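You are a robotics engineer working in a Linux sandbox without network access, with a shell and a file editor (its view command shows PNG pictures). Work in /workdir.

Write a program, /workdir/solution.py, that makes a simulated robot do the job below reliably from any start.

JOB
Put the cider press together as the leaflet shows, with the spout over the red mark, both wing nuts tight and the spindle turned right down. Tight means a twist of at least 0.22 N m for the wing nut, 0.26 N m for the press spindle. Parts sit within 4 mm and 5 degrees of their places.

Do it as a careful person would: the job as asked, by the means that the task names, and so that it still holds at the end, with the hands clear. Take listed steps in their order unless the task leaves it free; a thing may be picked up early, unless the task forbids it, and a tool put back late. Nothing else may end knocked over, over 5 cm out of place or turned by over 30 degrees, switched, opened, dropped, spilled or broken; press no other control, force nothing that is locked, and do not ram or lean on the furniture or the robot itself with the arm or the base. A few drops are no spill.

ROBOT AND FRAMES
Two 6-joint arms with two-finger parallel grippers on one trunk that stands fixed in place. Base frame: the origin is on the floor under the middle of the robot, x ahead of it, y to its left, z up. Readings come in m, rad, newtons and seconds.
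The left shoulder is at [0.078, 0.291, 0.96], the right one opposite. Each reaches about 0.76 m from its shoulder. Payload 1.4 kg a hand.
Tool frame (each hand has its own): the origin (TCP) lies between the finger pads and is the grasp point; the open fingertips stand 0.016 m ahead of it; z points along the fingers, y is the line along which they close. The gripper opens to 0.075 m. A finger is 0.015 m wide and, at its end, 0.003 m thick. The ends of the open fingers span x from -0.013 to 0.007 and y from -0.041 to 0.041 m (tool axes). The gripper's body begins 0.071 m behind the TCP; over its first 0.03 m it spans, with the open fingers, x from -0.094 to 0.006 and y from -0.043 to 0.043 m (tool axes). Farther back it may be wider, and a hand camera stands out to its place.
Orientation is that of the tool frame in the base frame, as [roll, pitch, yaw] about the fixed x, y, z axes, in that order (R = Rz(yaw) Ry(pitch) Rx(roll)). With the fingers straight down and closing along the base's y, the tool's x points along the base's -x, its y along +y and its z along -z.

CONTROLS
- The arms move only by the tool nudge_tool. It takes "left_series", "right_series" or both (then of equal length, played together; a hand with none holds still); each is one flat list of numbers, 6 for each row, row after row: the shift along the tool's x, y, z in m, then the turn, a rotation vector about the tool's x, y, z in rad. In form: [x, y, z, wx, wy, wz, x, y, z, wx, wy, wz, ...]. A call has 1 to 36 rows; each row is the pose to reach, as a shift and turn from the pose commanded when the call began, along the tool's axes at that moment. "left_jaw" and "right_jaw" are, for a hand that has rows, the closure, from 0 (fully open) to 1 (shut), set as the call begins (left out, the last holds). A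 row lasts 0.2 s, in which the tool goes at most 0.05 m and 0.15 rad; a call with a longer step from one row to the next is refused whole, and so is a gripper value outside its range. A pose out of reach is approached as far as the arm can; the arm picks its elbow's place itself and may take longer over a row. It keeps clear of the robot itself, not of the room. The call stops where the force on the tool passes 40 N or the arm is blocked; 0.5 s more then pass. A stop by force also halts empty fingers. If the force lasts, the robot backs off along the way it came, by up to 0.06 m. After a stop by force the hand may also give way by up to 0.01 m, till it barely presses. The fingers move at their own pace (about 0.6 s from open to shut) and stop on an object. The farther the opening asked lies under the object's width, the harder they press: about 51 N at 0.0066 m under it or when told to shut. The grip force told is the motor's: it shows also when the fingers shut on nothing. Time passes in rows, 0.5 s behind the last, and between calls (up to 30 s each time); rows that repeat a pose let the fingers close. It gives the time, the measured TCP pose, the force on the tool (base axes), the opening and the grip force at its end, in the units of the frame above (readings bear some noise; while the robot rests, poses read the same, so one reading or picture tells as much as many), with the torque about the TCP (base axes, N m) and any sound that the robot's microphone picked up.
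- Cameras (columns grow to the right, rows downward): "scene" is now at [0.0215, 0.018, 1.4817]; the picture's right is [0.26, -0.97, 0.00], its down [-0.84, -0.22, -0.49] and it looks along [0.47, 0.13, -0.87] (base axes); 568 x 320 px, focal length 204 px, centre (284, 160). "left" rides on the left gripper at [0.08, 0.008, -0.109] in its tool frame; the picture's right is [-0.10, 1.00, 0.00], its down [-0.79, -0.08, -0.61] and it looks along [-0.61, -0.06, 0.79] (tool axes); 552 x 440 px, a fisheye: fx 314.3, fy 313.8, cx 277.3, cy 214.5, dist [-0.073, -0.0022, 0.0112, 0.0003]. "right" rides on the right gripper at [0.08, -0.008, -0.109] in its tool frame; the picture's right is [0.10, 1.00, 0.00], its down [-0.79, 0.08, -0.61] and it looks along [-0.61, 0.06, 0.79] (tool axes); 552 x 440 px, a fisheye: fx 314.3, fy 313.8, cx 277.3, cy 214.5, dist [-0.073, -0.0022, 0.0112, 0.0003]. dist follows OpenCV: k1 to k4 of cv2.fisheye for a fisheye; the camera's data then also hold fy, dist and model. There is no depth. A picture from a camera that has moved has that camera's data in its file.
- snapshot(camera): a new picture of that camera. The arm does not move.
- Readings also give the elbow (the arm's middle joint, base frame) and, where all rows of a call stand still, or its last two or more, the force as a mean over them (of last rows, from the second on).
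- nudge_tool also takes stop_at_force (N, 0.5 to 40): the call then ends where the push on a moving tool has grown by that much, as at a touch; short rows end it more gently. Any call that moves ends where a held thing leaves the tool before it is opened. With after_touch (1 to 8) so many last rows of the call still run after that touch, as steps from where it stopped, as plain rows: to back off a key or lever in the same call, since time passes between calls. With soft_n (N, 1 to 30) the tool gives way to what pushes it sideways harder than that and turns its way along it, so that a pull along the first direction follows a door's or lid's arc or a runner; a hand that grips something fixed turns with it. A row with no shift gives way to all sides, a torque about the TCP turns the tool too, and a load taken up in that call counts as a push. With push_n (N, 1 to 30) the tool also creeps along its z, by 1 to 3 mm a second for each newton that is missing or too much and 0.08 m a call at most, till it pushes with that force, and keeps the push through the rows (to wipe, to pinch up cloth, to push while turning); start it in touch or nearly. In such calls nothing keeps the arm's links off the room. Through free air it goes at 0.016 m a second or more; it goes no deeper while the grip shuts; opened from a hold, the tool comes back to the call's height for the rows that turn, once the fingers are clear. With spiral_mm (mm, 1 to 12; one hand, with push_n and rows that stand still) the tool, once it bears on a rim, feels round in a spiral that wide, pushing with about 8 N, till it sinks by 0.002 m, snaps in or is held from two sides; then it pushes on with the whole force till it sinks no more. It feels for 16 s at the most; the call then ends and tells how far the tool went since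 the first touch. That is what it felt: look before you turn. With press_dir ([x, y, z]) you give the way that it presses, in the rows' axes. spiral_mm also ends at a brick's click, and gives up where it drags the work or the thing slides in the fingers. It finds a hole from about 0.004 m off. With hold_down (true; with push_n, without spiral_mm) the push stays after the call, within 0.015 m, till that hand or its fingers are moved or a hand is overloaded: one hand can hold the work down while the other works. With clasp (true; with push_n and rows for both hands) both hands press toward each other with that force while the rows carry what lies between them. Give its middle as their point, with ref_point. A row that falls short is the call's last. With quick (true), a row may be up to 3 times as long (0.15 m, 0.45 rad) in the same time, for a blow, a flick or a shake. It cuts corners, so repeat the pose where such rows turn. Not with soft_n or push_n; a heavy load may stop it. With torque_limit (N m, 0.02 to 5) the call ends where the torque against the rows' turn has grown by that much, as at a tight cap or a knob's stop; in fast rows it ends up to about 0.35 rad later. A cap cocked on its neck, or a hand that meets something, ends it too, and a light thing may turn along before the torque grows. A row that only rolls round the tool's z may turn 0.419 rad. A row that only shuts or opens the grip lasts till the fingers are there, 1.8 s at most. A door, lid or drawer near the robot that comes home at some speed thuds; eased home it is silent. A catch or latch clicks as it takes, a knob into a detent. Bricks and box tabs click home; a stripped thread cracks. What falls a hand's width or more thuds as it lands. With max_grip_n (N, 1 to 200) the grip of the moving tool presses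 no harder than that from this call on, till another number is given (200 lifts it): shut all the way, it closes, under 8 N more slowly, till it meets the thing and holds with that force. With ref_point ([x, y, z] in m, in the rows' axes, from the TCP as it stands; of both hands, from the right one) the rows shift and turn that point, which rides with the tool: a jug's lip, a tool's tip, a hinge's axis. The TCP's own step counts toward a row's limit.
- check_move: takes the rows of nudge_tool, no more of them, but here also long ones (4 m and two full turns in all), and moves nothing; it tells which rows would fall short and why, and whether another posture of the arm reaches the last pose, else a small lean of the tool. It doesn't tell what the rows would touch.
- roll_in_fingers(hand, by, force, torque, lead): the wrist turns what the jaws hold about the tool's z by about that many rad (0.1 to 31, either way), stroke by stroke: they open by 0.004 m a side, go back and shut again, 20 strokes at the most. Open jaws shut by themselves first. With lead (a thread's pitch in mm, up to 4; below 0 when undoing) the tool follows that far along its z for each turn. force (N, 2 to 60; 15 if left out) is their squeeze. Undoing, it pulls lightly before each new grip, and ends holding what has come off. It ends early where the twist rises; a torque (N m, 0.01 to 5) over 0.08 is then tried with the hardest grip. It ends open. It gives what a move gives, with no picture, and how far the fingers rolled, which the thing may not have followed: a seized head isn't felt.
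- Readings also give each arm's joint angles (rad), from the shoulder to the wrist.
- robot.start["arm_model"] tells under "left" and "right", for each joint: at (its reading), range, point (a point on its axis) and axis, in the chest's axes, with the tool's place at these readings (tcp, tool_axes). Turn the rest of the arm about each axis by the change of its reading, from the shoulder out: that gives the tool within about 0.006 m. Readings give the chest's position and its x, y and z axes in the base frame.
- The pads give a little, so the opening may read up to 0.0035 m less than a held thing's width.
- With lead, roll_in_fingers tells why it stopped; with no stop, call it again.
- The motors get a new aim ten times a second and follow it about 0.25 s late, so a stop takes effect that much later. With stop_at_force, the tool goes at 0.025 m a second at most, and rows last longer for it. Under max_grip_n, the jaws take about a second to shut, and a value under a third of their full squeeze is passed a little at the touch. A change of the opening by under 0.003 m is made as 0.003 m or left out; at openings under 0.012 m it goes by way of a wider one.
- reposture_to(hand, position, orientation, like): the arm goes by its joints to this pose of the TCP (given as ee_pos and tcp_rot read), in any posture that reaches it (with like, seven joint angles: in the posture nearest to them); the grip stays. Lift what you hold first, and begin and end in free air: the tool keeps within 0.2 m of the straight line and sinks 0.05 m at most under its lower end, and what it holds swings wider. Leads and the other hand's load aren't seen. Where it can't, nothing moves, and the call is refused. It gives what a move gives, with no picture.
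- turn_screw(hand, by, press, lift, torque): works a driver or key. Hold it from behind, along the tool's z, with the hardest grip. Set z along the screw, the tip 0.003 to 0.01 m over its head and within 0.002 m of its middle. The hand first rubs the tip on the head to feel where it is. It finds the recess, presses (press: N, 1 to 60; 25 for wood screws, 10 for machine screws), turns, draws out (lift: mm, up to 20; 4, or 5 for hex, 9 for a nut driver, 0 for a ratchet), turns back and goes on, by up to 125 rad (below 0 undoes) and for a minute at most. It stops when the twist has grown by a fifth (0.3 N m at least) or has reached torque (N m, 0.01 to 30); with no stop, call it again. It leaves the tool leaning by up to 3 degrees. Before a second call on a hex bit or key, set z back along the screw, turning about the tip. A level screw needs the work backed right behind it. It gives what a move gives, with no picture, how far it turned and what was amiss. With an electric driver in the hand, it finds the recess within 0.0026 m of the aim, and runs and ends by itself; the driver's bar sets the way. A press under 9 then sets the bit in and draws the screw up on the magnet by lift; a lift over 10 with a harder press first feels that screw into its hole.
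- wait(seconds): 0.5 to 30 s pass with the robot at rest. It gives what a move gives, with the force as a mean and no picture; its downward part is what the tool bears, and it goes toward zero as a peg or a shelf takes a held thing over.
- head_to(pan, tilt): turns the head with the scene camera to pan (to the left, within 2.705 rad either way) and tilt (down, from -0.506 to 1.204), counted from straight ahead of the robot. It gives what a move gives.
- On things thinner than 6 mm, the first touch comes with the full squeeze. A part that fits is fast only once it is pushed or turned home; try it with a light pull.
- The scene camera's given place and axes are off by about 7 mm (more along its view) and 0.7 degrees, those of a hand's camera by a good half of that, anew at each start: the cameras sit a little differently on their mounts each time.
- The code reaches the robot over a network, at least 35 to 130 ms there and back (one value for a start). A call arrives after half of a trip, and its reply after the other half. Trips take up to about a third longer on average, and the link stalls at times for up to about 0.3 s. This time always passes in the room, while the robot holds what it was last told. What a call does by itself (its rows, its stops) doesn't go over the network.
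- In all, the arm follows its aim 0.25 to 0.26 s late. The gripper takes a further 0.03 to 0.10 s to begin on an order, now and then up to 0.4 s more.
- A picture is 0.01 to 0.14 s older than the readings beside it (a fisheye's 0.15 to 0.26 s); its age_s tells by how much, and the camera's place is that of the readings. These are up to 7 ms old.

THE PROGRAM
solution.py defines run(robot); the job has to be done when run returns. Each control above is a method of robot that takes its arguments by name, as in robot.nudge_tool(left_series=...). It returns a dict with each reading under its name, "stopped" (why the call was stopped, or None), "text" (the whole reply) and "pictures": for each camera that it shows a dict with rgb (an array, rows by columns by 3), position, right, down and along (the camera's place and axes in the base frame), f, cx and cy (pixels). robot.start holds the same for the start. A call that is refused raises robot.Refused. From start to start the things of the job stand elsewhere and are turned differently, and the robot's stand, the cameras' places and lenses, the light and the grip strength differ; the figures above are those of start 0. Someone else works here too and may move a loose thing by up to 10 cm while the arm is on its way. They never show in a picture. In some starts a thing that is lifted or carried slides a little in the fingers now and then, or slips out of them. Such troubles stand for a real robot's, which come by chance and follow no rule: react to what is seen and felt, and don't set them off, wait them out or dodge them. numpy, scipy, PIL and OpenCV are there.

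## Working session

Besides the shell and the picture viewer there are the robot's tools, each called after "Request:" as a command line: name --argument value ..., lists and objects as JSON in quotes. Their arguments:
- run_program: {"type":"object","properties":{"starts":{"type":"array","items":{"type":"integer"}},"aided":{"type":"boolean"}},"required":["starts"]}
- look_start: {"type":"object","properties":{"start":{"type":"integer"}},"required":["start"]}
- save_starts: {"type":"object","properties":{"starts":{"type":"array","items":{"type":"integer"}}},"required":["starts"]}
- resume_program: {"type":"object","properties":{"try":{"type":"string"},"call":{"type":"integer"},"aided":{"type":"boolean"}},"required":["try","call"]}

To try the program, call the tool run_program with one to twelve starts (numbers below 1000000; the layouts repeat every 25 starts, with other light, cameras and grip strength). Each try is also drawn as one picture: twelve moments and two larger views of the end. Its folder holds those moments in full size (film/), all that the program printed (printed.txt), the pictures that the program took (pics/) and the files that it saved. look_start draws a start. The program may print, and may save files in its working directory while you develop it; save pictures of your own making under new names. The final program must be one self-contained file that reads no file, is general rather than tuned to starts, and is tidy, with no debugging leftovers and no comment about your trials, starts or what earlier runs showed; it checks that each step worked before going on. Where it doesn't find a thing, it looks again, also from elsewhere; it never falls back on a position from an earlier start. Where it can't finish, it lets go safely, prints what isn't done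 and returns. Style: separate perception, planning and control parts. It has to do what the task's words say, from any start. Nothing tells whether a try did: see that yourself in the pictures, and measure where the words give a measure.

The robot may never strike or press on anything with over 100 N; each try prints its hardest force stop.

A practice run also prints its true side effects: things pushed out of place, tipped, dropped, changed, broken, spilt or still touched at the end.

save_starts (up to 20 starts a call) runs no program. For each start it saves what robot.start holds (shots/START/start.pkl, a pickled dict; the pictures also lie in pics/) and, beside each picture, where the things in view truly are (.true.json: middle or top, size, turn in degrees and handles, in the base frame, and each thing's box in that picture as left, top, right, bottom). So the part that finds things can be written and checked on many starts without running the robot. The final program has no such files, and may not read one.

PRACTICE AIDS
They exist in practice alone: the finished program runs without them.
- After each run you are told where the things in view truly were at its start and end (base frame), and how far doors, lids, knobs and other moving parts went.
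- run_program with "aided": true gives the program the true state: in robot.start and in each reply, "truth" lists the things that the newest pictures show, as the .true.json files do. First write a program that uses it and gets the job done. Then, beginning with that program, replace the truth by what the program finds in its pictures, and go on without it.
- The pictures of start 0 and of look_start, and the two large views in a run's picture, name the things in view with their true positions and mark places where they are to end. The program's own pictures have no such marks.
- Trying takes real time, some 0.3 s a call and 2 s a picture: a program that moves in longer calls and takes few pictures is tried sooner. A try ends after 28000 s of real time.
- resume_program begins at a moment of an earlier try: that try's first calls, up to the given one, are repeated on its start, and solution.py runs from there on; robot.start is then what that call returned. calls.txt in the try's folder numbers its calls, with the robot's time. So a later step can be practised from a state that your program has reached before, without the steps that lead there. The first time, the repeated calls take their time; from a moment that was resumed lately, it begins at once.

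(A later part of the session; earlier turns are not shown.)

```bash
        X, tangent = X[seen], tangent[seen]
        seen = ~shape.hides(eye, X)
        for other, N in others:
            a, b = apply(M, shape.middle), apply(N, other.middle)
            if norm(unit(a) - unit(b)) < 1.2 * (shape.radius / norm(a) + other.radius / norm(b)):
                seen &= ~other.hides(inv(N)[:3, 3], apply(inv(N) @ M, X), -0.0002)
        self.X, self.tangent = X[seen], tangent[seen]

    def __len__(self):
        return len(self.X)

    def match(self, M, reach):
        """For each sample: its pixel and normal, the offset of the likeliest edge within reach, and its weight."""
        pixels, normal = self.picture.normals(apply(M, self.X), self.tangent @ M[:3, :3].T)
        steps = np.arange(-reach - 0.5, reach + 0.51, 0.5)
        profile = self.picture.strength(pixels[:, None] + steps[:, None] * normal[:, None], normal[:, None])
        inner = profile[:, 1:-1]
        clear = ((inner > profile[:, :-2]) & (inner >= profile[:, 2:])) * inner ** 2 / (inner ** 2 + 0.02 ** 2)
        k = (clear * inner ** 0.25 * np.exp(-0.5 * (steps[1:-1] / (0.6 * reach)) ** 2)).argmax(1)
        i = np.arange(len(k))
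        a, b, c = profile[i, k], profile[i, k + 1], profile[i, k + 2]
        offset = steps[k + 1] + 0.25 * (a - c) / np.minimum(a - 2 * b + c, -1e-9)
        return pixels, normal, np.where(clear[i, k] > 0, offset, 0), clear[i, k]

    def support(self, M):
        """The share of the outline that lies on edges of the picture."""
        if len(self) < 8:
            return 0.0
        _, _, offset, weight = self.match(M, 1.5)
        return float((weight * np.exp(-0.5 * (offset / 0.7) ** 2)).mean())

    def normal_equations(self, M, reach):
        """Information matrix and vector for a twist of the shape in its own axes."""
        pixels, normal, offset, weight = self.match(M, reach)
        nudged = self.picture.project(apply(M, self.X[None] + 1e-5 * np.eye(3)[:, None]))
        slope = ((nudged - pixels) * normal).sum(-1).T / 1e-5
        J = np.hstack([slope, np.cross(self.X, slope)])
        weight = weight / (1 + (offset / (0.4 * reach)) ** 2) ** 2 / 1.2 ** 2
        H, g = J.T @ (J * weight[:, None]), J.T @ (weight * offset)
        view = apply(M, self.shape.middle) @ M[:3, :3]
        bias = np.diag([(0.0006 * norm(view)) ** 2] * 3 + [(0.0008 * norm(view) / self.shape.radius) ** 2] * 3)
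        bias[:3, :3] += np.outer(view, view) * (0.0008 * norm(view) / self.shape.radius) ** 2
        about = adjoint(pose(p=self.shape.middle))
        damping = np.linalg.inv(np.eye(6) + H @ about @ bias @ about.T)
        return damping @ H, damping @ g

    def refine(self, M, covariance, reaches=(4, 3, 2, 1.5)):
        """The pose near M that fits the picture best, moving only as the covariance allows."""
        root, moved = matrix_root(covariance), np.zeros(6)
        for reach in reaches if len(self) >= 8 else ():
            H, g = self.normal_equations(M @ from_twist(root @ moved), reach)
            moved += np.linalg.solve(np.eye(6) + root.T @ H @ root, root.T @ g - moved)
        return M @ from_twist(root @ moved)


def search_twists(picture, X, tangent, M, covariance, keep=4, draws=3000):
    """Tries random twists of edge samples that have the pose M; returns the few that meet the most edges."""
    thin = max(1, len(X) // 120)
    X, tangent = X[::thin], tangent[::thin]
    _, normal = picture.normals(apply(M, X), tangent @ M[:3, :3].T)
    rng, root = np.random.default_rng(0), matrix_root(covariance)

    def score(draws, soft):
        pixels = picture.project(apply(M @ from_twist(draws @ root.T), X))
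        strength = picture.strength(pixels, normal[None], soft) * picture.shows(pixels)
        return (strength / (strength + 0.03)).mean(1) - 0.003 * (draws ** 2).sum(1)

    tried = 1.2 * rng.standard_normal((draws, 6)) * np.minimum(np.arange(draws) / 100, 1)[:, None]
    best = tried[np.argsort(-score(tried, True))[:3 * keep]]
    for scale, soft in ((0.25, True), (0.1, False)):
        near = best[:, None] + scale * rng.standard_normal((80, 6)) * (np.arange(80) > 0)[:, None]
        scores = score(near.reshape(-1, 6), soft).reshape(len(best), -1)
        best = near[np.arange(len(best)), scores.argmax(1)][np.argsort(-scores.max(1))]
    return best[:keep] @ root.T


def pixel_spread(picture, X, M, covariance):
    """How far, in pixels, the points may lie from where they are expected."""
    X = X[::max(1, len(X) // 20)]
    moved = picture.project(apply(M @ from_twist(matrix_root(covariance).T), X)) - picture.project(apply(M, X))
    return float(np.sqrt((moved ** 2).sum((0, 2)).mean()))


def find_mount(side, nominal, pictures):
    """Where the hand's camera truly sits on the gripper, from pictures of the open fingers."""
    M = inv(nominal)
    shape = finger_outline(side, nominal[:3, 3])
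    outlines = [Outline(picture, shape, M) for picture in pictures]
    view = nominal[:3, 2]
    loose = np.diag([0.003 ** 2] * 3 + [0.0] * 3)
    loose[:3, :3] += 0.005 ** 2 * np.outer(view, view)
    fits = []
    for outline in outlines:
        for twist in search_twists(outline.picture, outline.X, outline.tangent, M, loose, keep=3):
            fits.append(outline.refine(M @ from_twist(twist), loose))
    M = max(fits, key=lambda fit: sum(outline.support(fit) for outline in outlines))
    for reach in (2, 1.5, 1.5):
        H, g = map(sum, zip(*(outline.normal_equations(M, reach) for outline in outlines)))
        M = M @ pose(p=np.linalg.solve(H[:3, :3] + np.eye(3), g[:3]))
    return inv(M)


class Body:
    """A thing on the table or in a hand. While a hand holds it, its pose is given in that tool's axes."""

    def __init__(self, kind, block):
        self.kind, self.shape, self.block = kind, SHAPES[kind], block
        self.pose, self.hand = None, None
        self.support = None         # how well the last picture bore the pose out; None if it didn't show the thing
        self.fitted = False         # whether it is part of the press by now


def resting(lateral, yaw, height=0.0001, tilt=0.001):
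    """The spread of the pose of a thing that stands on something."""
    return np.array([lateral, lateral, height, tilt, tilt, yaw])


class World:
    """One Kalman filter over the faults of the arms and of the head camera, and the poses of all things."""

    KINDS = ("frame", "leaflet", "pan", "basket", "beam", "rest", "board", "board", "block", "spindle", "pad", "nut", "nut")
    AGREES = 0.33

    def __init__(self):
        self.arms = {side: Kinematics(side) for side in ("left", "right")}
        self.mounts, self.joints, self.openings = {}, {}, {}
        self.head_fault = np.eye(4)
        n = len(Kinematics.FAULT_SPREAD)
        self.blocks = {"left": slice(0, n), "right": slice(n, 2 * n), "scene": slice(2 * n, 2 * n + 6)}
        self.bodies = [Body(kind, slice(2 * n + 6 * i, 2 * n + 6 * i + 6)) for i, kind in enumerate(self.KINDS, 1)]
        self.covariance = np.diag(np.r_[Kinematics.FAULT_SPREAD, Kinematics.FAULT_SPREAD, 0.005, 0.005, 0.01,
                                        [0.01] * 3, np.zeros(6 * len(self.bodies))] ** 2)

    def all(self, kind):
        return [body for body in self.bodies if body.kind == kind]

    def __getitem__(self, kind):
        return self.all(kind)[0]

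    def known(self):
        return [body for body in self.bodies if body.pose is not None]

    def tool(self, side):
        return self.arms[side].true_chain(self.joints[side])[-1]

    def place_of(self, body):
        return self.tool(body.hand) @ body.pose if body.hand else body.pose

    def put(self, body, T, spread, hand=None):
        """Forgets what was known of the body's pose, and starts again from this one."""
        body.pose, body.hand = T, hand
        self.covariance[body.block] = self.covariance[:, body.block] = 0
        self.loosen(body, spread)

    def loosen(self, body, spread, about=(0, 0, 0)):
        A = adjoint(pose(p=about))
        self.covariance[body.block, body.block] += A @ np.diag(np.square(spread)) @ A.T

    def arm_moved(self, side, q, opening):
        """Takes new readings. Joints that have turned may have taken up their slack the other way."""
        if side in self.joints:
            kept = np.exp(-np.abs(q - self.joints[side]) / 0.15)
            slack = np.arange(len(self.covariance))[self.blocks[side]][Kinematics.SLACK]
            self.arms[side].faults[Kinematics.SLACK] *= kept
            self.covariance[slack] *= kept[:, None]
            self.covariance[:, slack] *= kept
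            self.covariance[slack, slack] += (1 - kept ** 2) * Kinematics.FAULT_SPREAD[Kinematics.SLACK] ** 2
        self.joints[side], self.openings[side] = q, opening

    def camera(self, name, picture):
        """The camera's pose, and how its twist depends on the filter's state."""
        slope = np.zeros((6, len(self.covariance)))
        if name == "scene":
            slope[:, self.blocks[name]] = np.eye(6)
            return picture.given @ self.head_fault, slope
        arm = self.arms[name]
        trials = arm.faults + 1e-6 * np.eye(len(arm.faults) + 1, len(arm.faults), -1)
        poses = arm.true_chain(self.joints[name], trials)[-1] @ self.mounts[name]
        slope[:, self.blocks[name]] = to_twist(inv(poses[0]) @ poses[1:]).T / 1e-6
        return poses[0], slope

    def expected(self, name, picture):
        """For each known body: its pose in the camera's axes, and how its twist depends on the filter's state."""
        C, camera_slope = self.camera(name, picture)
        result = {}
        for body in self.known():
            M = inv(self.mounts[name]) @ body.pose if body.hand == name else inv(C) @ self.place_of(body)
            slope = -adjoint(inv(M)) @ camera_slope * (body.hand != name)
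            slope[:, body.block] += np.eye(6)
            result[body] = M, slope
        return result

    def _correct(self, step):
        for side, arm in self.arms.items():
            arm.faults = arm.faults + step[self.blocks[side]]
        self.head_fault = self.head_fault @ from_twist(step[self.blocks["scene"]])
        for body in self.known():
            body.pose = body.pose @ from_twist(step[body.block])

    def _outline(self, picture, body, M, expected):
        others = [(other.shape, N) for other, (N, _) in expected.items() if other is not body]
        return Outline(picture, body.shape, M, others)

    def _best_fit(self, picture, body, expected):
        """The body's best pose in the picture within what the filter allows, with its outline and support."""
        M, slope = expected[body]
        covariance = slope @ self.covariance @ slope.T
        outline = self._outline(picture, body, M, expected)
        if len(outline) < 20:
            return M, outline, None
        spread = pixel_spread(picture, outline.X, M, covariance)
        twists = [np.zeros(6)]
        if spread > 1.2:
            draws = int(np.clip(150 * spread ** 2, 500, 12000))
            twists += list(search_twists(picture, outline.X, outline.tangent, M, covariance, draws=draws))
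        fits = [outline.refine(M @ from_twist(twist), covariance, (3, 2, 1.5)) for twist in twists]
        M = max(fits, key=outline.support)
        if spread > 3:
            outline = self._outline(picture, body, M, expected)
        M = outline.refine(M, covariance, (2, 1.5, 1.5))
        return M, outline, outline.support(M)

    def observe(self, name, picture, only=None):
        """Fits the known things to a picture one by one, best known and largest first, and learns from each fit."""
        expected = self.expected(name, picture)

        def rank(body):
            M, slope = expected[body]
            own = np.sqrt(np.trace(self.covariance[body.block, body.block][:3, :3]))
            return (own + 0.003) * norm(apply(M, body.shape.middle)) / body.shape.radius

        for body in sorted(expected, key=rank):
            body.support = None
            M, slope = expected[body]
            distance = norm(apply(M, body.shape.middle))
            if (only and body not in only) or body.hand not in (None, name) or body.shape.radius < 0.03 * distance:
                continue
            fit, outline, body.support = self._best_fit(picture, body, expected)
            if body.support is None or body.support < self.AGREES:
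                continue
            H, g = outline.normal_equations(fit, 1.5)
            spread = self.covariance @ slope.T
            gain = spread @ np.linalg.inv(np.eye(6) + H @ slope @ spread)
            self._correct(gain @ (g + H @ to_twist(inv(M) @ fit)))
            self.covariance -= gain @ H @ spread.T
            self.covariance = (self.covariance + self.covariance.T) / 2
            expected = self.expected(name, picture)
        picture.pose = self.camera(name, picture)[0]
E
cat > build.sh <<'E'
#!/bin/bash
# ./build.sh [extra files appended]  -> solution.py
cd /workdir; cat src/[0-9]*.py "$@" > solution.py; python3 -m py_compile solution.py
E
chmod +x build.sh
cat > dev/lib.py <<'E'
"""dev helpers: loads the production sources into this namespace"""
import glob,pickle,json,time,sys,os
for _f in sorted(glob.glob('/workdir/src/[0-9]*.py')): exec(compile(open(_f).read(),_f,'exec'))
exec(open('/workdir/dev/truth.py').read())
np.set_printoptions(precision=3,suppress=True,linewidth=170)
def overlay(pic,items,scale=2,crop=None):
    im=np.clip(255*(pic.rgb[:,:,::-1]/255.)**0.75,0,255).astype(np.uint8)
    im=cv2.resize(im,None,fx=scale,fy=scale,interpolation=cv2.INTER_CUBIC)
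    for i,(shape,M) in enumerate(items):
        o=Outline(pic,shape,M,items[:i]+items[i+1:])
        if not len(o): continue
        px,n,off,w=o.match(M,1.5)
        for p,ww in zip((px+0.5)*scale-0.5,w):
            u,v=int(round(p[0])),int(round(p[1]))
            im[max(v-1,0):v+1,max(u-1,0):u+1]=(0,255,0) if ww>0.3 else (255,0,255)
    if crop is not None: im=im[int(crop[1]*scale):int(crop[3]*scale),int(crop[0]*scale):int(crop[2]*scale)]
    return im
def sheet(ims,cols,name='a.png'):
    h=max(i.shape[0] for i in ims); w=max(i.shape[1] for i in ims)
    out=np.zeros((h*((len(ims)+cols-1)//cols),w*cols,3),np.uint8)
    for k,i in enumerate(ims): out[k//cols*h:k//cols*h+i.shape[0],k%cols*w:k%cols*w+i.shape[1]]=i
    cv2.imwrite('/workdir/view/'+name,out)
def read_tool(d,side): return pose(Rotation.from_euler('xyz',d[side+'_tcp_rot']).as_matrix(),d[side+'_ee_pos'])
def start_data(s): return pickle.load(open(f'/workdir/shots/{s%25}/start.pkl','rb'))
def start_truth(s):
    T={}
    for f in glob.glob(f'/workdir/shots/{s%25}/pics/*.true.json'):
        for t in json.load(open(f))['things']: T[t['name'],tuple(t['centre'])]=t
    return list(T.values())
E
cat > dev/truth.py <<'E'
NAMES={'press frame':'frame','juice pan':'pan','basket of apple pulp':'basket','half-round board':'board','press block':'block','thrust pad':'pad','cross beam':'beam','wing nut':'nut','press spindle':'spindle','spindle rest':'rest','leaflet':'leaflet'}
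def true_pose(t):
    n=NAMES[t['name']]; T=upright(*t['centre'],np.radians(t['yaw']))@shift(z=-t['size'][2]/2)
    if n=='pan': T=T@shift(0,0.016)
    if n=='board': T=T@shift(0,-0.023)
    if n=='leaflet': T=T@shift(0,-0.0965)
    return n,T
E
cat > dev/t1.py <<'E'
exec(open('/workdir/dev/lib.py').read())
L=pickle.load(open('/workdir/runs/006_start1/log.pkl','rb'))
things,mounts,Cs,sd,dims,lens=pickle.load(open('/workdir/dev/b2.pkl','rb'))
W=World(); st=start_data(1); rng=np.random.default_rng(0)
for n,T in things:
    b=[b for b in W.all(n) if b.pose is None][0]; W.put(b,T@upright(*rng.normal(0,0.003,2),0,rng.normal(0,0.03)),resting(0.004,0.04))
for s in ('left','right'):
    W.arm_moved(s,W.arms[s].ideal_joints(read_tool(st,s))[0],0.075)
    p=Picture(st['pictures'][s]); t=time.time()
    W.mounts[s]=find_mount(s,inv(read_tool(st,s))@p.given,[p]+[Picture(d['pictures'][c]) for _,c,d in L if c==s][3:5]); print(to_twist(inv(mounts[s])@W.mounts[s])*1000,time.time()-t)
order=list(range(3,16))+[0,1,2]+[19,22]+list(range(23,37))+[20,21,16,17,18]
for i in order:
    tag,c,d=L[i]; t=time.time()
    W.arm_moved(c,W.arms[c].ideal_joints(read_tool(d['read'],c))[0],0.075)
    p=Picture(d['pictures'][c]); p.leave_out(gripper_shape(0.075),W.mounts[c],0.0015)
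    before=W.tool(c); W.observe(c,p)
    e=to_twist(inv(before)@W.tool(c))
    print(i,c[0],'upd',np.round(e[:3]*1000,1),np.round(e[3:]/DEG,2),' '.join(f'{b.kind[:3]}{b.support:.2f}' for b in W.known() if b.support is not None),round(time.time()-t,2))
F=W['frame'].pose
for n,T in things: print(n,min((np.round(to_twist(inv(inv(things[0][1])@T)@inv(F)@b.pose)*1000,1) for b in W.all(n)),key=lambda v:norm(v[:3])))
E
python3 dev/t1.py
```

```text
[ 0.254 -0.173  0.06  -0.869 -1.746 -1.864] 1.4079914093017578
[ 0.174 -0.265  0.03  -1.722 -0.485  3.038] 1.0126848220825195
3 r upd [ 3.2 -1.4  0.5] [1.46 0.48 0.97] fra0.67 pan0.56 bas0.62 bea0.84 res0.90 nut0.45 1.4
4 r upd [-0.4 -1.4 -0.9] [ 0.06 -0.05  0.11] fra0.67 pan0.56 bas0.65 bea0.95 res0.89 0.3
5 r upd [1.2 2.4 0.2] [0.08 0.24 0.19] fra0.67 pan0.56 bas0.63 res0.89 0.27
6 r upd [ 0.9 -0.3  1.5] [0.04 0.06 0.  ] fra0.65 pan0.49 bas0.63 0.27
7 r upd [ 0.3 -0.1  0.1] [ 0.01 -0.12 -0.04] fra0.62 bas0.67 bea0.90 res0.90 blo0.90 pad0.79 nut0.29 0.48
8 r upd [0.  1.4 0.1] [-0.09  0.03  0.03] fra0.69 pan0.59 bas0.68 bea0.81 res0.82 0.23
9 r upd [-1.1 -0.7 -0.7] [ 0.18 -0.22 -0.09] fra0.66 pan0.59 bas0.58 bea0.76 res0.88 boa0.68 boa0.81 blo0.84 pad0.73 nut0.40 0.42
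10 r upd [ 0.1  0.9 -0.3] [-0.08  0.04  0.06] bas0.66 bea0.85 res0.92 0.2
11 r upd [ 0.2 -0.1  0.6] [-0.02  0.13 -0.14] fra0.63 pan0.53 bas0.67 bea0.92 res0.89 boa0.61 0.23
12 r upd [-0.7  0.6 -0.4] [-0.19 -0.16 -0.03] fra0.68 pan0.56 bas0.65 bea0.80 res0.88 boa0.73 boa0.82 blo0.86 pad0.76 nut0.33 0.21
13 r upd [0.5 0.3 0.1] [-0.07  0.11 -0.07] fra0.67 pan0.58 bas0.64 bea0.78 res0.88 0.17
14 r upd [-1.1  0.2 -0.2] [ 0.05 -0.17 -0.08] fra0.68 pan0.56 bas0.65 0.2
15 r upd [-0.3  0.1 -0.3] [ 0.01 -0.1   0.07] fra0.64 pan0.51 bas0.62 bea0.91 res0.89 boa0.65 boa0.72 blo0.73 0.24
0 r upd [ 0.7 -2.   0.8] [0.23 0.04 0.12] bas0.68 bea0.91 res0.88 0.22
1 r upd [ 0.4 -0.3  0.3] [0.07 0.01 0.08] fra0.50 bea0.94 0.16
2 r upd [1.9 0.6 0.2] [-0.02  0.16 -0.13] bea0.88 res0.93 0.14
19 l upd [ 2.9  2.2 -2.4] [ 0.09  1.14 -3.65] fra0.70 pan0.56 bas0.57 bea0.77 res0.80 boa0.68 boa0.77 blo0.82 pad0.74 nut0.26 0.72
22 l upd [-0.8 -0.1 -0.9] [ 0.28 -0.17 -0.2 ] fra0.63 pan0.57 bas0.60 bea0.77 res0.87 blo0.80 nut0.30 0.32
23 l upd [ 1.4  1.4 -0.3] [-0.32  0.2  -0.04] fra0.66 pan0.62 bas0.63 bea0.92 res0.88 blo0.90 pad0.75 nut0.40 nut0.27 0.32
24 l upd [ 0.8 -1.4  0.4] [-0.29 -0.14 -0.  ] fra0.72 pan0.51 bas0.63 res0.61 0.28
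25 l upd [ 0.3  0.  -0.6] [-0.22 -0.16 -0.29] fra0.70 bas0.55 bea0.88 res0.69 boa0.86 0.28
26 l upd [1.3 0.6 0.6] [ 0.01  0.26 -0.16] fra0.71 bas0.60 bea0.77 res0.85 blo0.78 nut0.32 0.29
27 l upd [-0.6 -1.2  0. ] [ 0.17 -0.14  0.08] fra0.67 bea0.80 res0.88 boa0.81 boa0.69 blo0.85 pad0.74 nut0.63 nut0.31 0.28
28 l upd [-0.2 -0.4  0.1] [ 0.11 -0.06  0.04] fra0.70 bea0.78 res0.70 boa0.78 blo0.85 pad0.74 nut0.23 0.18
29 l upd [-0.3  0.2  0.2] [-0.1  -0.11  0.12] fra0.65 pan0.52 bas0.61 bea0.69 res0.84 blo0.83 0.29
30 l upd [-1.5  0.9 -0.8] [-0.22 -0.38 -0.13] fra0.74 bas0.61 bea0.72 res0.86 blo0.79 pad0.75 nut0.32 0.28
31 l upd [ 0.1 -0.7  0.2] [ 0.23 -0.05  0.09] fra0.65 bas0.49 bea0.82 res0.70 boa0.76 nut0.51 0.19
32 l upd [ 1.  -0.7  0.5] [0.07 0.22 0.21] fra0.71 bas0.62 bea0.87 res0.83 boa0.67 boa0.75 blo0.85 pad0.72 nut0.44 nut0.26 0.31
33 l upd [-0.2  0.2 -0.1] [-0.03 -0.05 -0.21] fra0.67 bas0.61 bea0.80 res0.85 blo0.80 pad0.75 nut0.33 0.25
34 l upd [-0.2  0.2 -0.2] [-0.08 -0.08  0.04] fra0.70 bas0.63 bea0.76 res0.79 boa0.74 boa0.77 blo0.86 pad0.73 nut0.25 0.26
35 l upd [ 0.5 -1.1 -0.1] [ 0.22  0.06 -0.1 ] pan0.58 bas0.68 0.21
36 l upd [-0.2  1.1  0. ] [-0.19 -0.02 -0.13] fra0.72 bas0.59 bea0.75 res0.83 blo0.83 pad0.76 nut0.27 0.3
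20 l upd [-1.9 -0.3 -0.2] [ 0.07 -0.06 -0.02] fra0.66 pan0.48 bea0.76 res0.70 boa0.78 blo0.82 pad0.75 nut0.26 0.25
21 l upd [1.6 0.3 0.1] [-0.04  0.19 -0.02] fra0.57 bea0.74 res0.60 blo0.83 pad0.64 nut0.29 0.22
16 l upd [ 0.9 -1.7  0.1] [0.09 0.17 0.11] bas0.60 res0.94 0.19
17 l upd [ 0.1 -0.6  0.3] [ 0.09 -0.08  0.06] fra0.82 bas0.60 0.2
18 l upd [ 1.5 -0.1  0.9] [ 0.06  0.27 -0.33] fra0.59 bas0.57 bea0.86 res0.87 nut0.30 0.25
frame [0. 0. 0. 0. 0. 0.]
pan [ 0.2 -0.6 -0.1 -0.2 -1.3 21.7]
basket [  0.2  -0.3   0.3   0.3  -1.4 -26.8]
board [-0.7 -0.1 -0.3  0.3 -1.2  2.9]
board [ 0.4 -0.5 -0.3  0.9  0.9 -1.4]
block [ 0.  -0.4 -0.   1.3 -0.8 -1.7]
pad [ 0.2  0.8 -0.  -0.8  1.2 -6.8]
beam [-0.4 -0.1 -0.  -0.3 -1.3 -0.6]
nut [ -1.1  -0.   -0.3   0.6  -1.3 -21. ]
nut [-2.7 -4.3  0.   1.3 -0.5 30.4]
rest [ 0.1 -0.2  0.1  1.9  0.3 -1.3]
```

```bash
cd /workdir && ls -la . src dev runs && cat build.sh && cat src/00_geometry.py
```

```text
.:
total 56
drwxr-xr-x  9 agent agent 4096 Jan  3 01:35 .
drwxr-xr-x 22 root  root  4096 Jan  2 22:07 ..
-rwxr-xr-x  1 agent agent  149 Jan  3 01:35 build.sh
drwxr-xr-x  2 agent agent 4096 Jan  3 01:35 dev
drwxr-xr-x  2 agent agent 4096 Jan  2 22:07 pics
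drwxr-xr-x  6 agent agent 4096 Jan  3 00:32 runs
drwxr-xr-x 27 agent agent 4096 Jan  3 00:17 shots
-rw-r--r--  1 agent agent 7170 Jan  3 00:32 solution.py
drwxr-xr-x  2 agent agent 4096 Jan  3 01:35 src
drwxr-xr-x  3 agent agent 4096 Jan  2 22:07 start0
-rw-r--r--  1 agent agent  515 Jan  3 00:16 tools_list.py
drwxr-xr-x  2 agent agent 4096 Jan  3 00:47 view

dev:
total 136
drwxr-xr-x 2 agent agent  4096 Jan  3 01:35 .
drwxr-xr-x 9 agent agent  4096 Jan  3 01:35 ..
-rw-r--r-- 1 agent agent 11758 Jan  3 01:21 b1.pkl
-rw-r--r-- 1 agent agent  3325 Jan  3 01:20 b1.py
-rw-r--r-- 1 agent agent 17152 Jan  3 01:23 b2.pkl
-rw-r--r-- 1 agent agent  3343 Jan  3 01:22 b2.py
-rw-r--r-- 1 agent agent  2580 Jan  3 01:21 ba.py
-rw-r--r-- 1 agent agent   679 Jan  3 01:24 c1.py
-rw-r--r-- 1 agent agent  3544 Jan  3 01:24 c2.py
-rw-r--r-- 1 agent agent   704 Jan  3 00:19 cam0.py
-rw-r--r-- 1 agent agent   383 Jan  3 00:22 ex1.py
-rw-r--r-- 1 agent agent  1387 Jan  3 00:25 ex2.py
-rw-r--r-- 1 agent agent  1416 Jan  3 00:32 ex3.py
-rw-r--r-- 1 agent agent  2616 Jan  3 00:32 ex_base.py
-rw-r--r-- 1 agent agent  1329 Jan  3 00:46 f1.py
-rw-r--r-- 1 agent agent   996 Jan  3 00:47 f2.py
-rw-r--r-- 1 agent agent  2216 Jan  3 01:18 f3.py
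-rw-r--r-- 1 agent agent  2697 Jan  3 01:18 fing.pkl
-rw-r--r-- 1 agent agent  8849 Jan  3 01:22 geo.py
-rw-r--r-- 1 agent agent  3138 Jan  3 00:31 kin.py
-rw-r--r-- 1 agent agent  1667 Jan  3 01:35 lib.py
-rw-r--r-- 1 agent agent  4808 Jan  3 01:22 parts.py
-rw-r--r-- 1 agent agent  1414 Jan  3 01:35 t1.py
-rw-r--r-- 1 agent agent  1905 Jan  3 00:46 track.py
-rw-r--r-- 1 agent agent   497 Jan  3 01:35 truth.py

runs:
total 24
drwxr-xr-x 6 agent agent 4096 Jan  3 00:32 .
drwxr-xr-x 9 agent agent 4096 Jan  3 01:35 ..
drwxr-xr-x 3 agent agent 4096 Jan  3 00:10 002_start1
drwxr-xr-x 4 agent agent 4096 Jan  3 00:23 004_start1
drwxr-xr-x 4 agent agent 4096 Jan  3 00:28 005_start1
drwxr-xr-x 4 agent agent 4096 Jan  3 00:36 006_start1

src:
total 48
drwxr-xr-x 2 agent agent  4096 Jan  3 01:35 .
drwxr-xr-x 9 agent agent  4096 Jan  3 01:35 ..
-rw-r--r-- 1 agent agent  7812 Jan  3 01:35 00_geometry.py
-rw-r--r-- 1 agent agent 10966 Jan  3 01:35 10_models.py
-rw-r--r-- 1 agent agent 16743 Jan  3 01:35 20_perception.py
#!/bin/bash
# ./build.sh [extra files appended]  -> solution.py
cd /workdir; cat src/[0-9]*.py "$@" > solution.py; python3 -m py_compile solution.py
import itertools

import cv2
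import numpy as np
from scipy.spatial import ConvexHull
from scipy.spatial.transform import Rotation

TABLE = 0.74
EX, EY, EZ = np.eye(3)
DEG = np.pi / 180


class Trouble(Exception):
    """A step didn't work out."""


# ======================================================================== geometry
# Poses are 4 x 4 matrices; all helpers also take stacks of them.

def pose(R=np.eye(3), p=(0, 0, 0)):
    R, p = np.asarray(R), np.asarray(p)
    T = np.zeros(np.broadcast_shapes(R.shape[:-2], p.shape[:-1]) + (4, 4))
    T[..., :3, :3], T[..., :3, 3], T[..., 3, 3] = R, p, 1
    return T


def shift(x=0.0, y=0.0, z=0.0):
    return pose(p=np.stack(np.broadcast_arrays(x, y, z), -1))


def rotation(vector):
    vector = np.array(vector, float)
    return Rotation.from_rotvec(vector.reshape(-1, 3)).as_matrix().reshape(vector.shape + (3,))


def turn(axis, angle):
    return pose(rotation(np.multiply.outer(angle, axis)))


def upright(x, y, z, yaw):
    return shift(x, y, z) @ turn(EZ, yaw)


def inv(T):
    R = np.swapaxes(T[..., :3, :3], -1, -2)
    return pose(R, -(R @ T[..., :3, 3:])[..., 0])


def from_twist(v):
    v = np.asarray(v, float)
    return pose(rotation(v[..., 3:]), v[..., :3])


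def to_twist(T):
    w = Rotation.from_matrix(T[..., :3, :3].reshape(-1, 3, 3)).as_rotvec()
    return np.concatenate([T[..., :3, 3], w.reshape(T.shape[:-2] + (3,))], -1)


def adjoint(T):
    R = T[:3, :3]
    return np.block([[R, np.cross(T[:3, 3], R.T).T], [np.zeros((3, 3)), R]])


def apply(T, X):
    moved = np.asarray(X) @ np.swapaxes(T[..., :3, :3], -1, -2)
    return moved + (T[:3, 3] if T.ndim == 2 else T[..., None, :3, 3])


def norm(v):
    return np.sqrt((np.asarray(v) ** 2).sum(-1))


def unit(v):
    return v / (norm(v)[..., None] + 1e-12)


def wrap(angle, period=2 * np.pi):
    return (angle + period / 2) % period - period / 2


def yaw_of(T):
    return np.arctan2(T[..., 1, 0], T[..., 0, 0])


def tilt_of(T):
    return np.arccos(np.clip(T[..., 2, 2], -1, 1))


def matrix_root(covariance):
    values, vectors = np.linalg.eigh(covariance)
    return vectors * np.sqrt(np.maximum(values, 0))


class Shape:
    """A rigid model: edges to match in pictures, and solids that hide things and stand in the way."""

    def __init__(self, spacing):
        self.spacing = spacing
        self.samples = np.zeros((0, 4, 3))      # point, tangent and the normals of the two faces
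        self.hulls, self.cylinders = [], []

    def _add(self, *columns):
        self.samples = np.vstack([self.samples, np.stack(np.broadcast_arrays(*columns), 1)])

    def _steps(self, length):
        count = max(2, int(round(length / self.spacing)))
        return (np.arange(count) + 0.5) / count

    def line(self, a, b, n1, n2=None):
        a, b = np.asarray(a, float), np.asarray(b, float)
        self._add(a + self._steps(norm(b - a))[:, None] * (b - a), unit(b - a), n1, n1 if n2 is None else n2)

    def circle(self, radius, z, up=1, out=0, at=np.eye(4), span=(0, 2 * np.pi)):
        """An edge between a face that looks up (1) or down (-1) and one that looks out (1) or in (-1); 0 for none."""
        a = span[0] + self._steps(max(radius * (span[1] - span[0]), 10 * self.spacing)) * (span[1] - span[0])
        radial = np.stack([np.cos(a), np.sin(a), 0 * a], 1)
        n1, n2 = (up * EZ if up else out * radial), (out * radial if out else up * EZ)
        R = at[:3, :3].T
        self._add(apply(at, radius * radial + z * EZ), np.cross(EZ, radial) @ R, n1 @ R, n2 @ R)

    def hull(self, points, edges=True):
        hull = ConvexHull(points)
        self.hulls.append(np.unique(hull.equations.round(7), axis=0))
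        normals = hull.equations[:, :3]
        for i, neighbours in enumerate(hull.neighbors if edges else []):
            for corner, j in enumerate(neighbours):
                if j > i and normals[i] @ normals[j] < 0.95:
                    self.line(*hull.points[np.delete(hull.simplices[i], corner)], normals[i], normals[j])

    def prism(self, polygon, z0, z1, at=np.eye(4), edges=True):
        self.hull(apply(at, [(x, y, z) for x, y in polygon for z in (z0, z1)]), edges)

    def box(self, length, width, z0, z1, at=np.eye(4), edges=True):
        self.prism([(i * length / 2, j * width / 2) for i in (-1, 1) for j in (-1, 1)], z0, z1, at, edges)

    def cylinder(self, radius, z0, z1, at=np.eye(4), bore=0.0, ends=(True, True), outline=True):
        self.cylinders.append((at, inv(at), radius, z0, z1, bore, outline))
        for z, up, shown in zip((z0, z1), (-1, 1), ends):
            if shown:
                self.circle(radius, z, up, 1, at)
            if shown and bore:
                self.circle(bore, z, up, 0, at)

    def edges(self, eye):
        """Points and tangents of the edges that face the eye."""
        X, tangent, n1, n2 = self.samples.transpose(1, 0, 2)
        view = unit(eye - X)
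        facing = np.maximum((view * n1).sum(1), (view * n2).sum(1)) > 0.05
        points, tangents = [X[facing]], [tangent[facing]]
        for at, back, radius, z0, z1, _, outline in self.cylinders:
            e = apply(back, eye)
            if outline and norm(e[:2]) > 1.2 * radius:
                z = z0 + self._steps(z1 - z0) * (z1 - z0)
                for a in np.arctan2(e[1], e[0]) + np.array([-1, 1]) * np.arccos(radius / norm(e[:2])):
                    points.append(apply(at, radius * np.array([np.cos(a), np.sin(a), 0]) + z[:, None] * EZ))
                    tangents.append(np.tile(at[:3, 2], (len(z), 1)))
        return np.vstack(points), np.vstack(tangents)

    def hides(self, eye, X, grow=-0.0003):
        """Which of the points lie behind or inside a solid, with the solids grown by that much."""
        hidden = np.zeros(len(X), bool)
        with np.errstate(divide="ignore", invalid="ignore"):
            for planes in self.hulls:
                rate = (X - eye) @ planes[:, :3].T
                t = (grow - planes[:, :3] @ eye - planes[:, 3]) / rate
                enter, leave = np.where(rate < 0, t, 0).max(1), np.where(rate >= 0, t, 1).min(1)
                hidden |= (enter < leave) & (enter < 1)
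            for at, back, radius, z0, z1, bore, _ in self.cylinders:
                e, d = apply(back, eye), (X - eye) @ at[:3, :3]
                a, b, c = (d[:, :2] ** 2).sum(1), d[:, :2] @ e[:2], e[:2] @ e[:2]
                ta, tb = (z0 - grow - e[2]) / d[:, 2], (z1 + grow - e[2]) / d[:, 2]
                root = np.sqrt(b * b - a * (c - (radius + grow) ** 2))
                enter = np.maximum(np.maximum(np.minimum(ta, tb), (-b - root) / a), 0)
                leave = np.minimum(np.minimum(np.maximum(ta, tb), (-b + root) / a), 1)
                hit = enter < leave
                if bore:
                    hit &= np.maximum(*(a * t * t + 2 * b * t + c for t in (enter, leave))) > (bore - grow) ** 2
                hidden |= hit
        return hidden

    def distance(self, X):
        """How far the points are from the solids, at the least; negative inside."""
        least = np.full(len(X), np.inf)
        for planes in self.hulls:
            least = np.minimum(least, (planes[:, :3] @ X.T + planes[:, 3:]).max(0))
        for _, back, radius, z0, z1, bore, _ in self.cylinders:
            P = apply(back, X)
            side, end = np.maximum(r - radius, bore - r if bore else -1), np.maximum(P[:, 2] - z1, z0 - P[:, 2])
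            least = np.minimum(least, np.where((side > 0) & (end > 0), np.hypot(side, end), np.maximum(side, end)))
        return least

    def finish(self):
        """Notes the model's extent."""
        points = self.samples[:, 0]
        self.middle = (points.min(0) + points.max(0)) / 2
        self.radius = norm(points - self.middle).max() + 0.002
        return self
```

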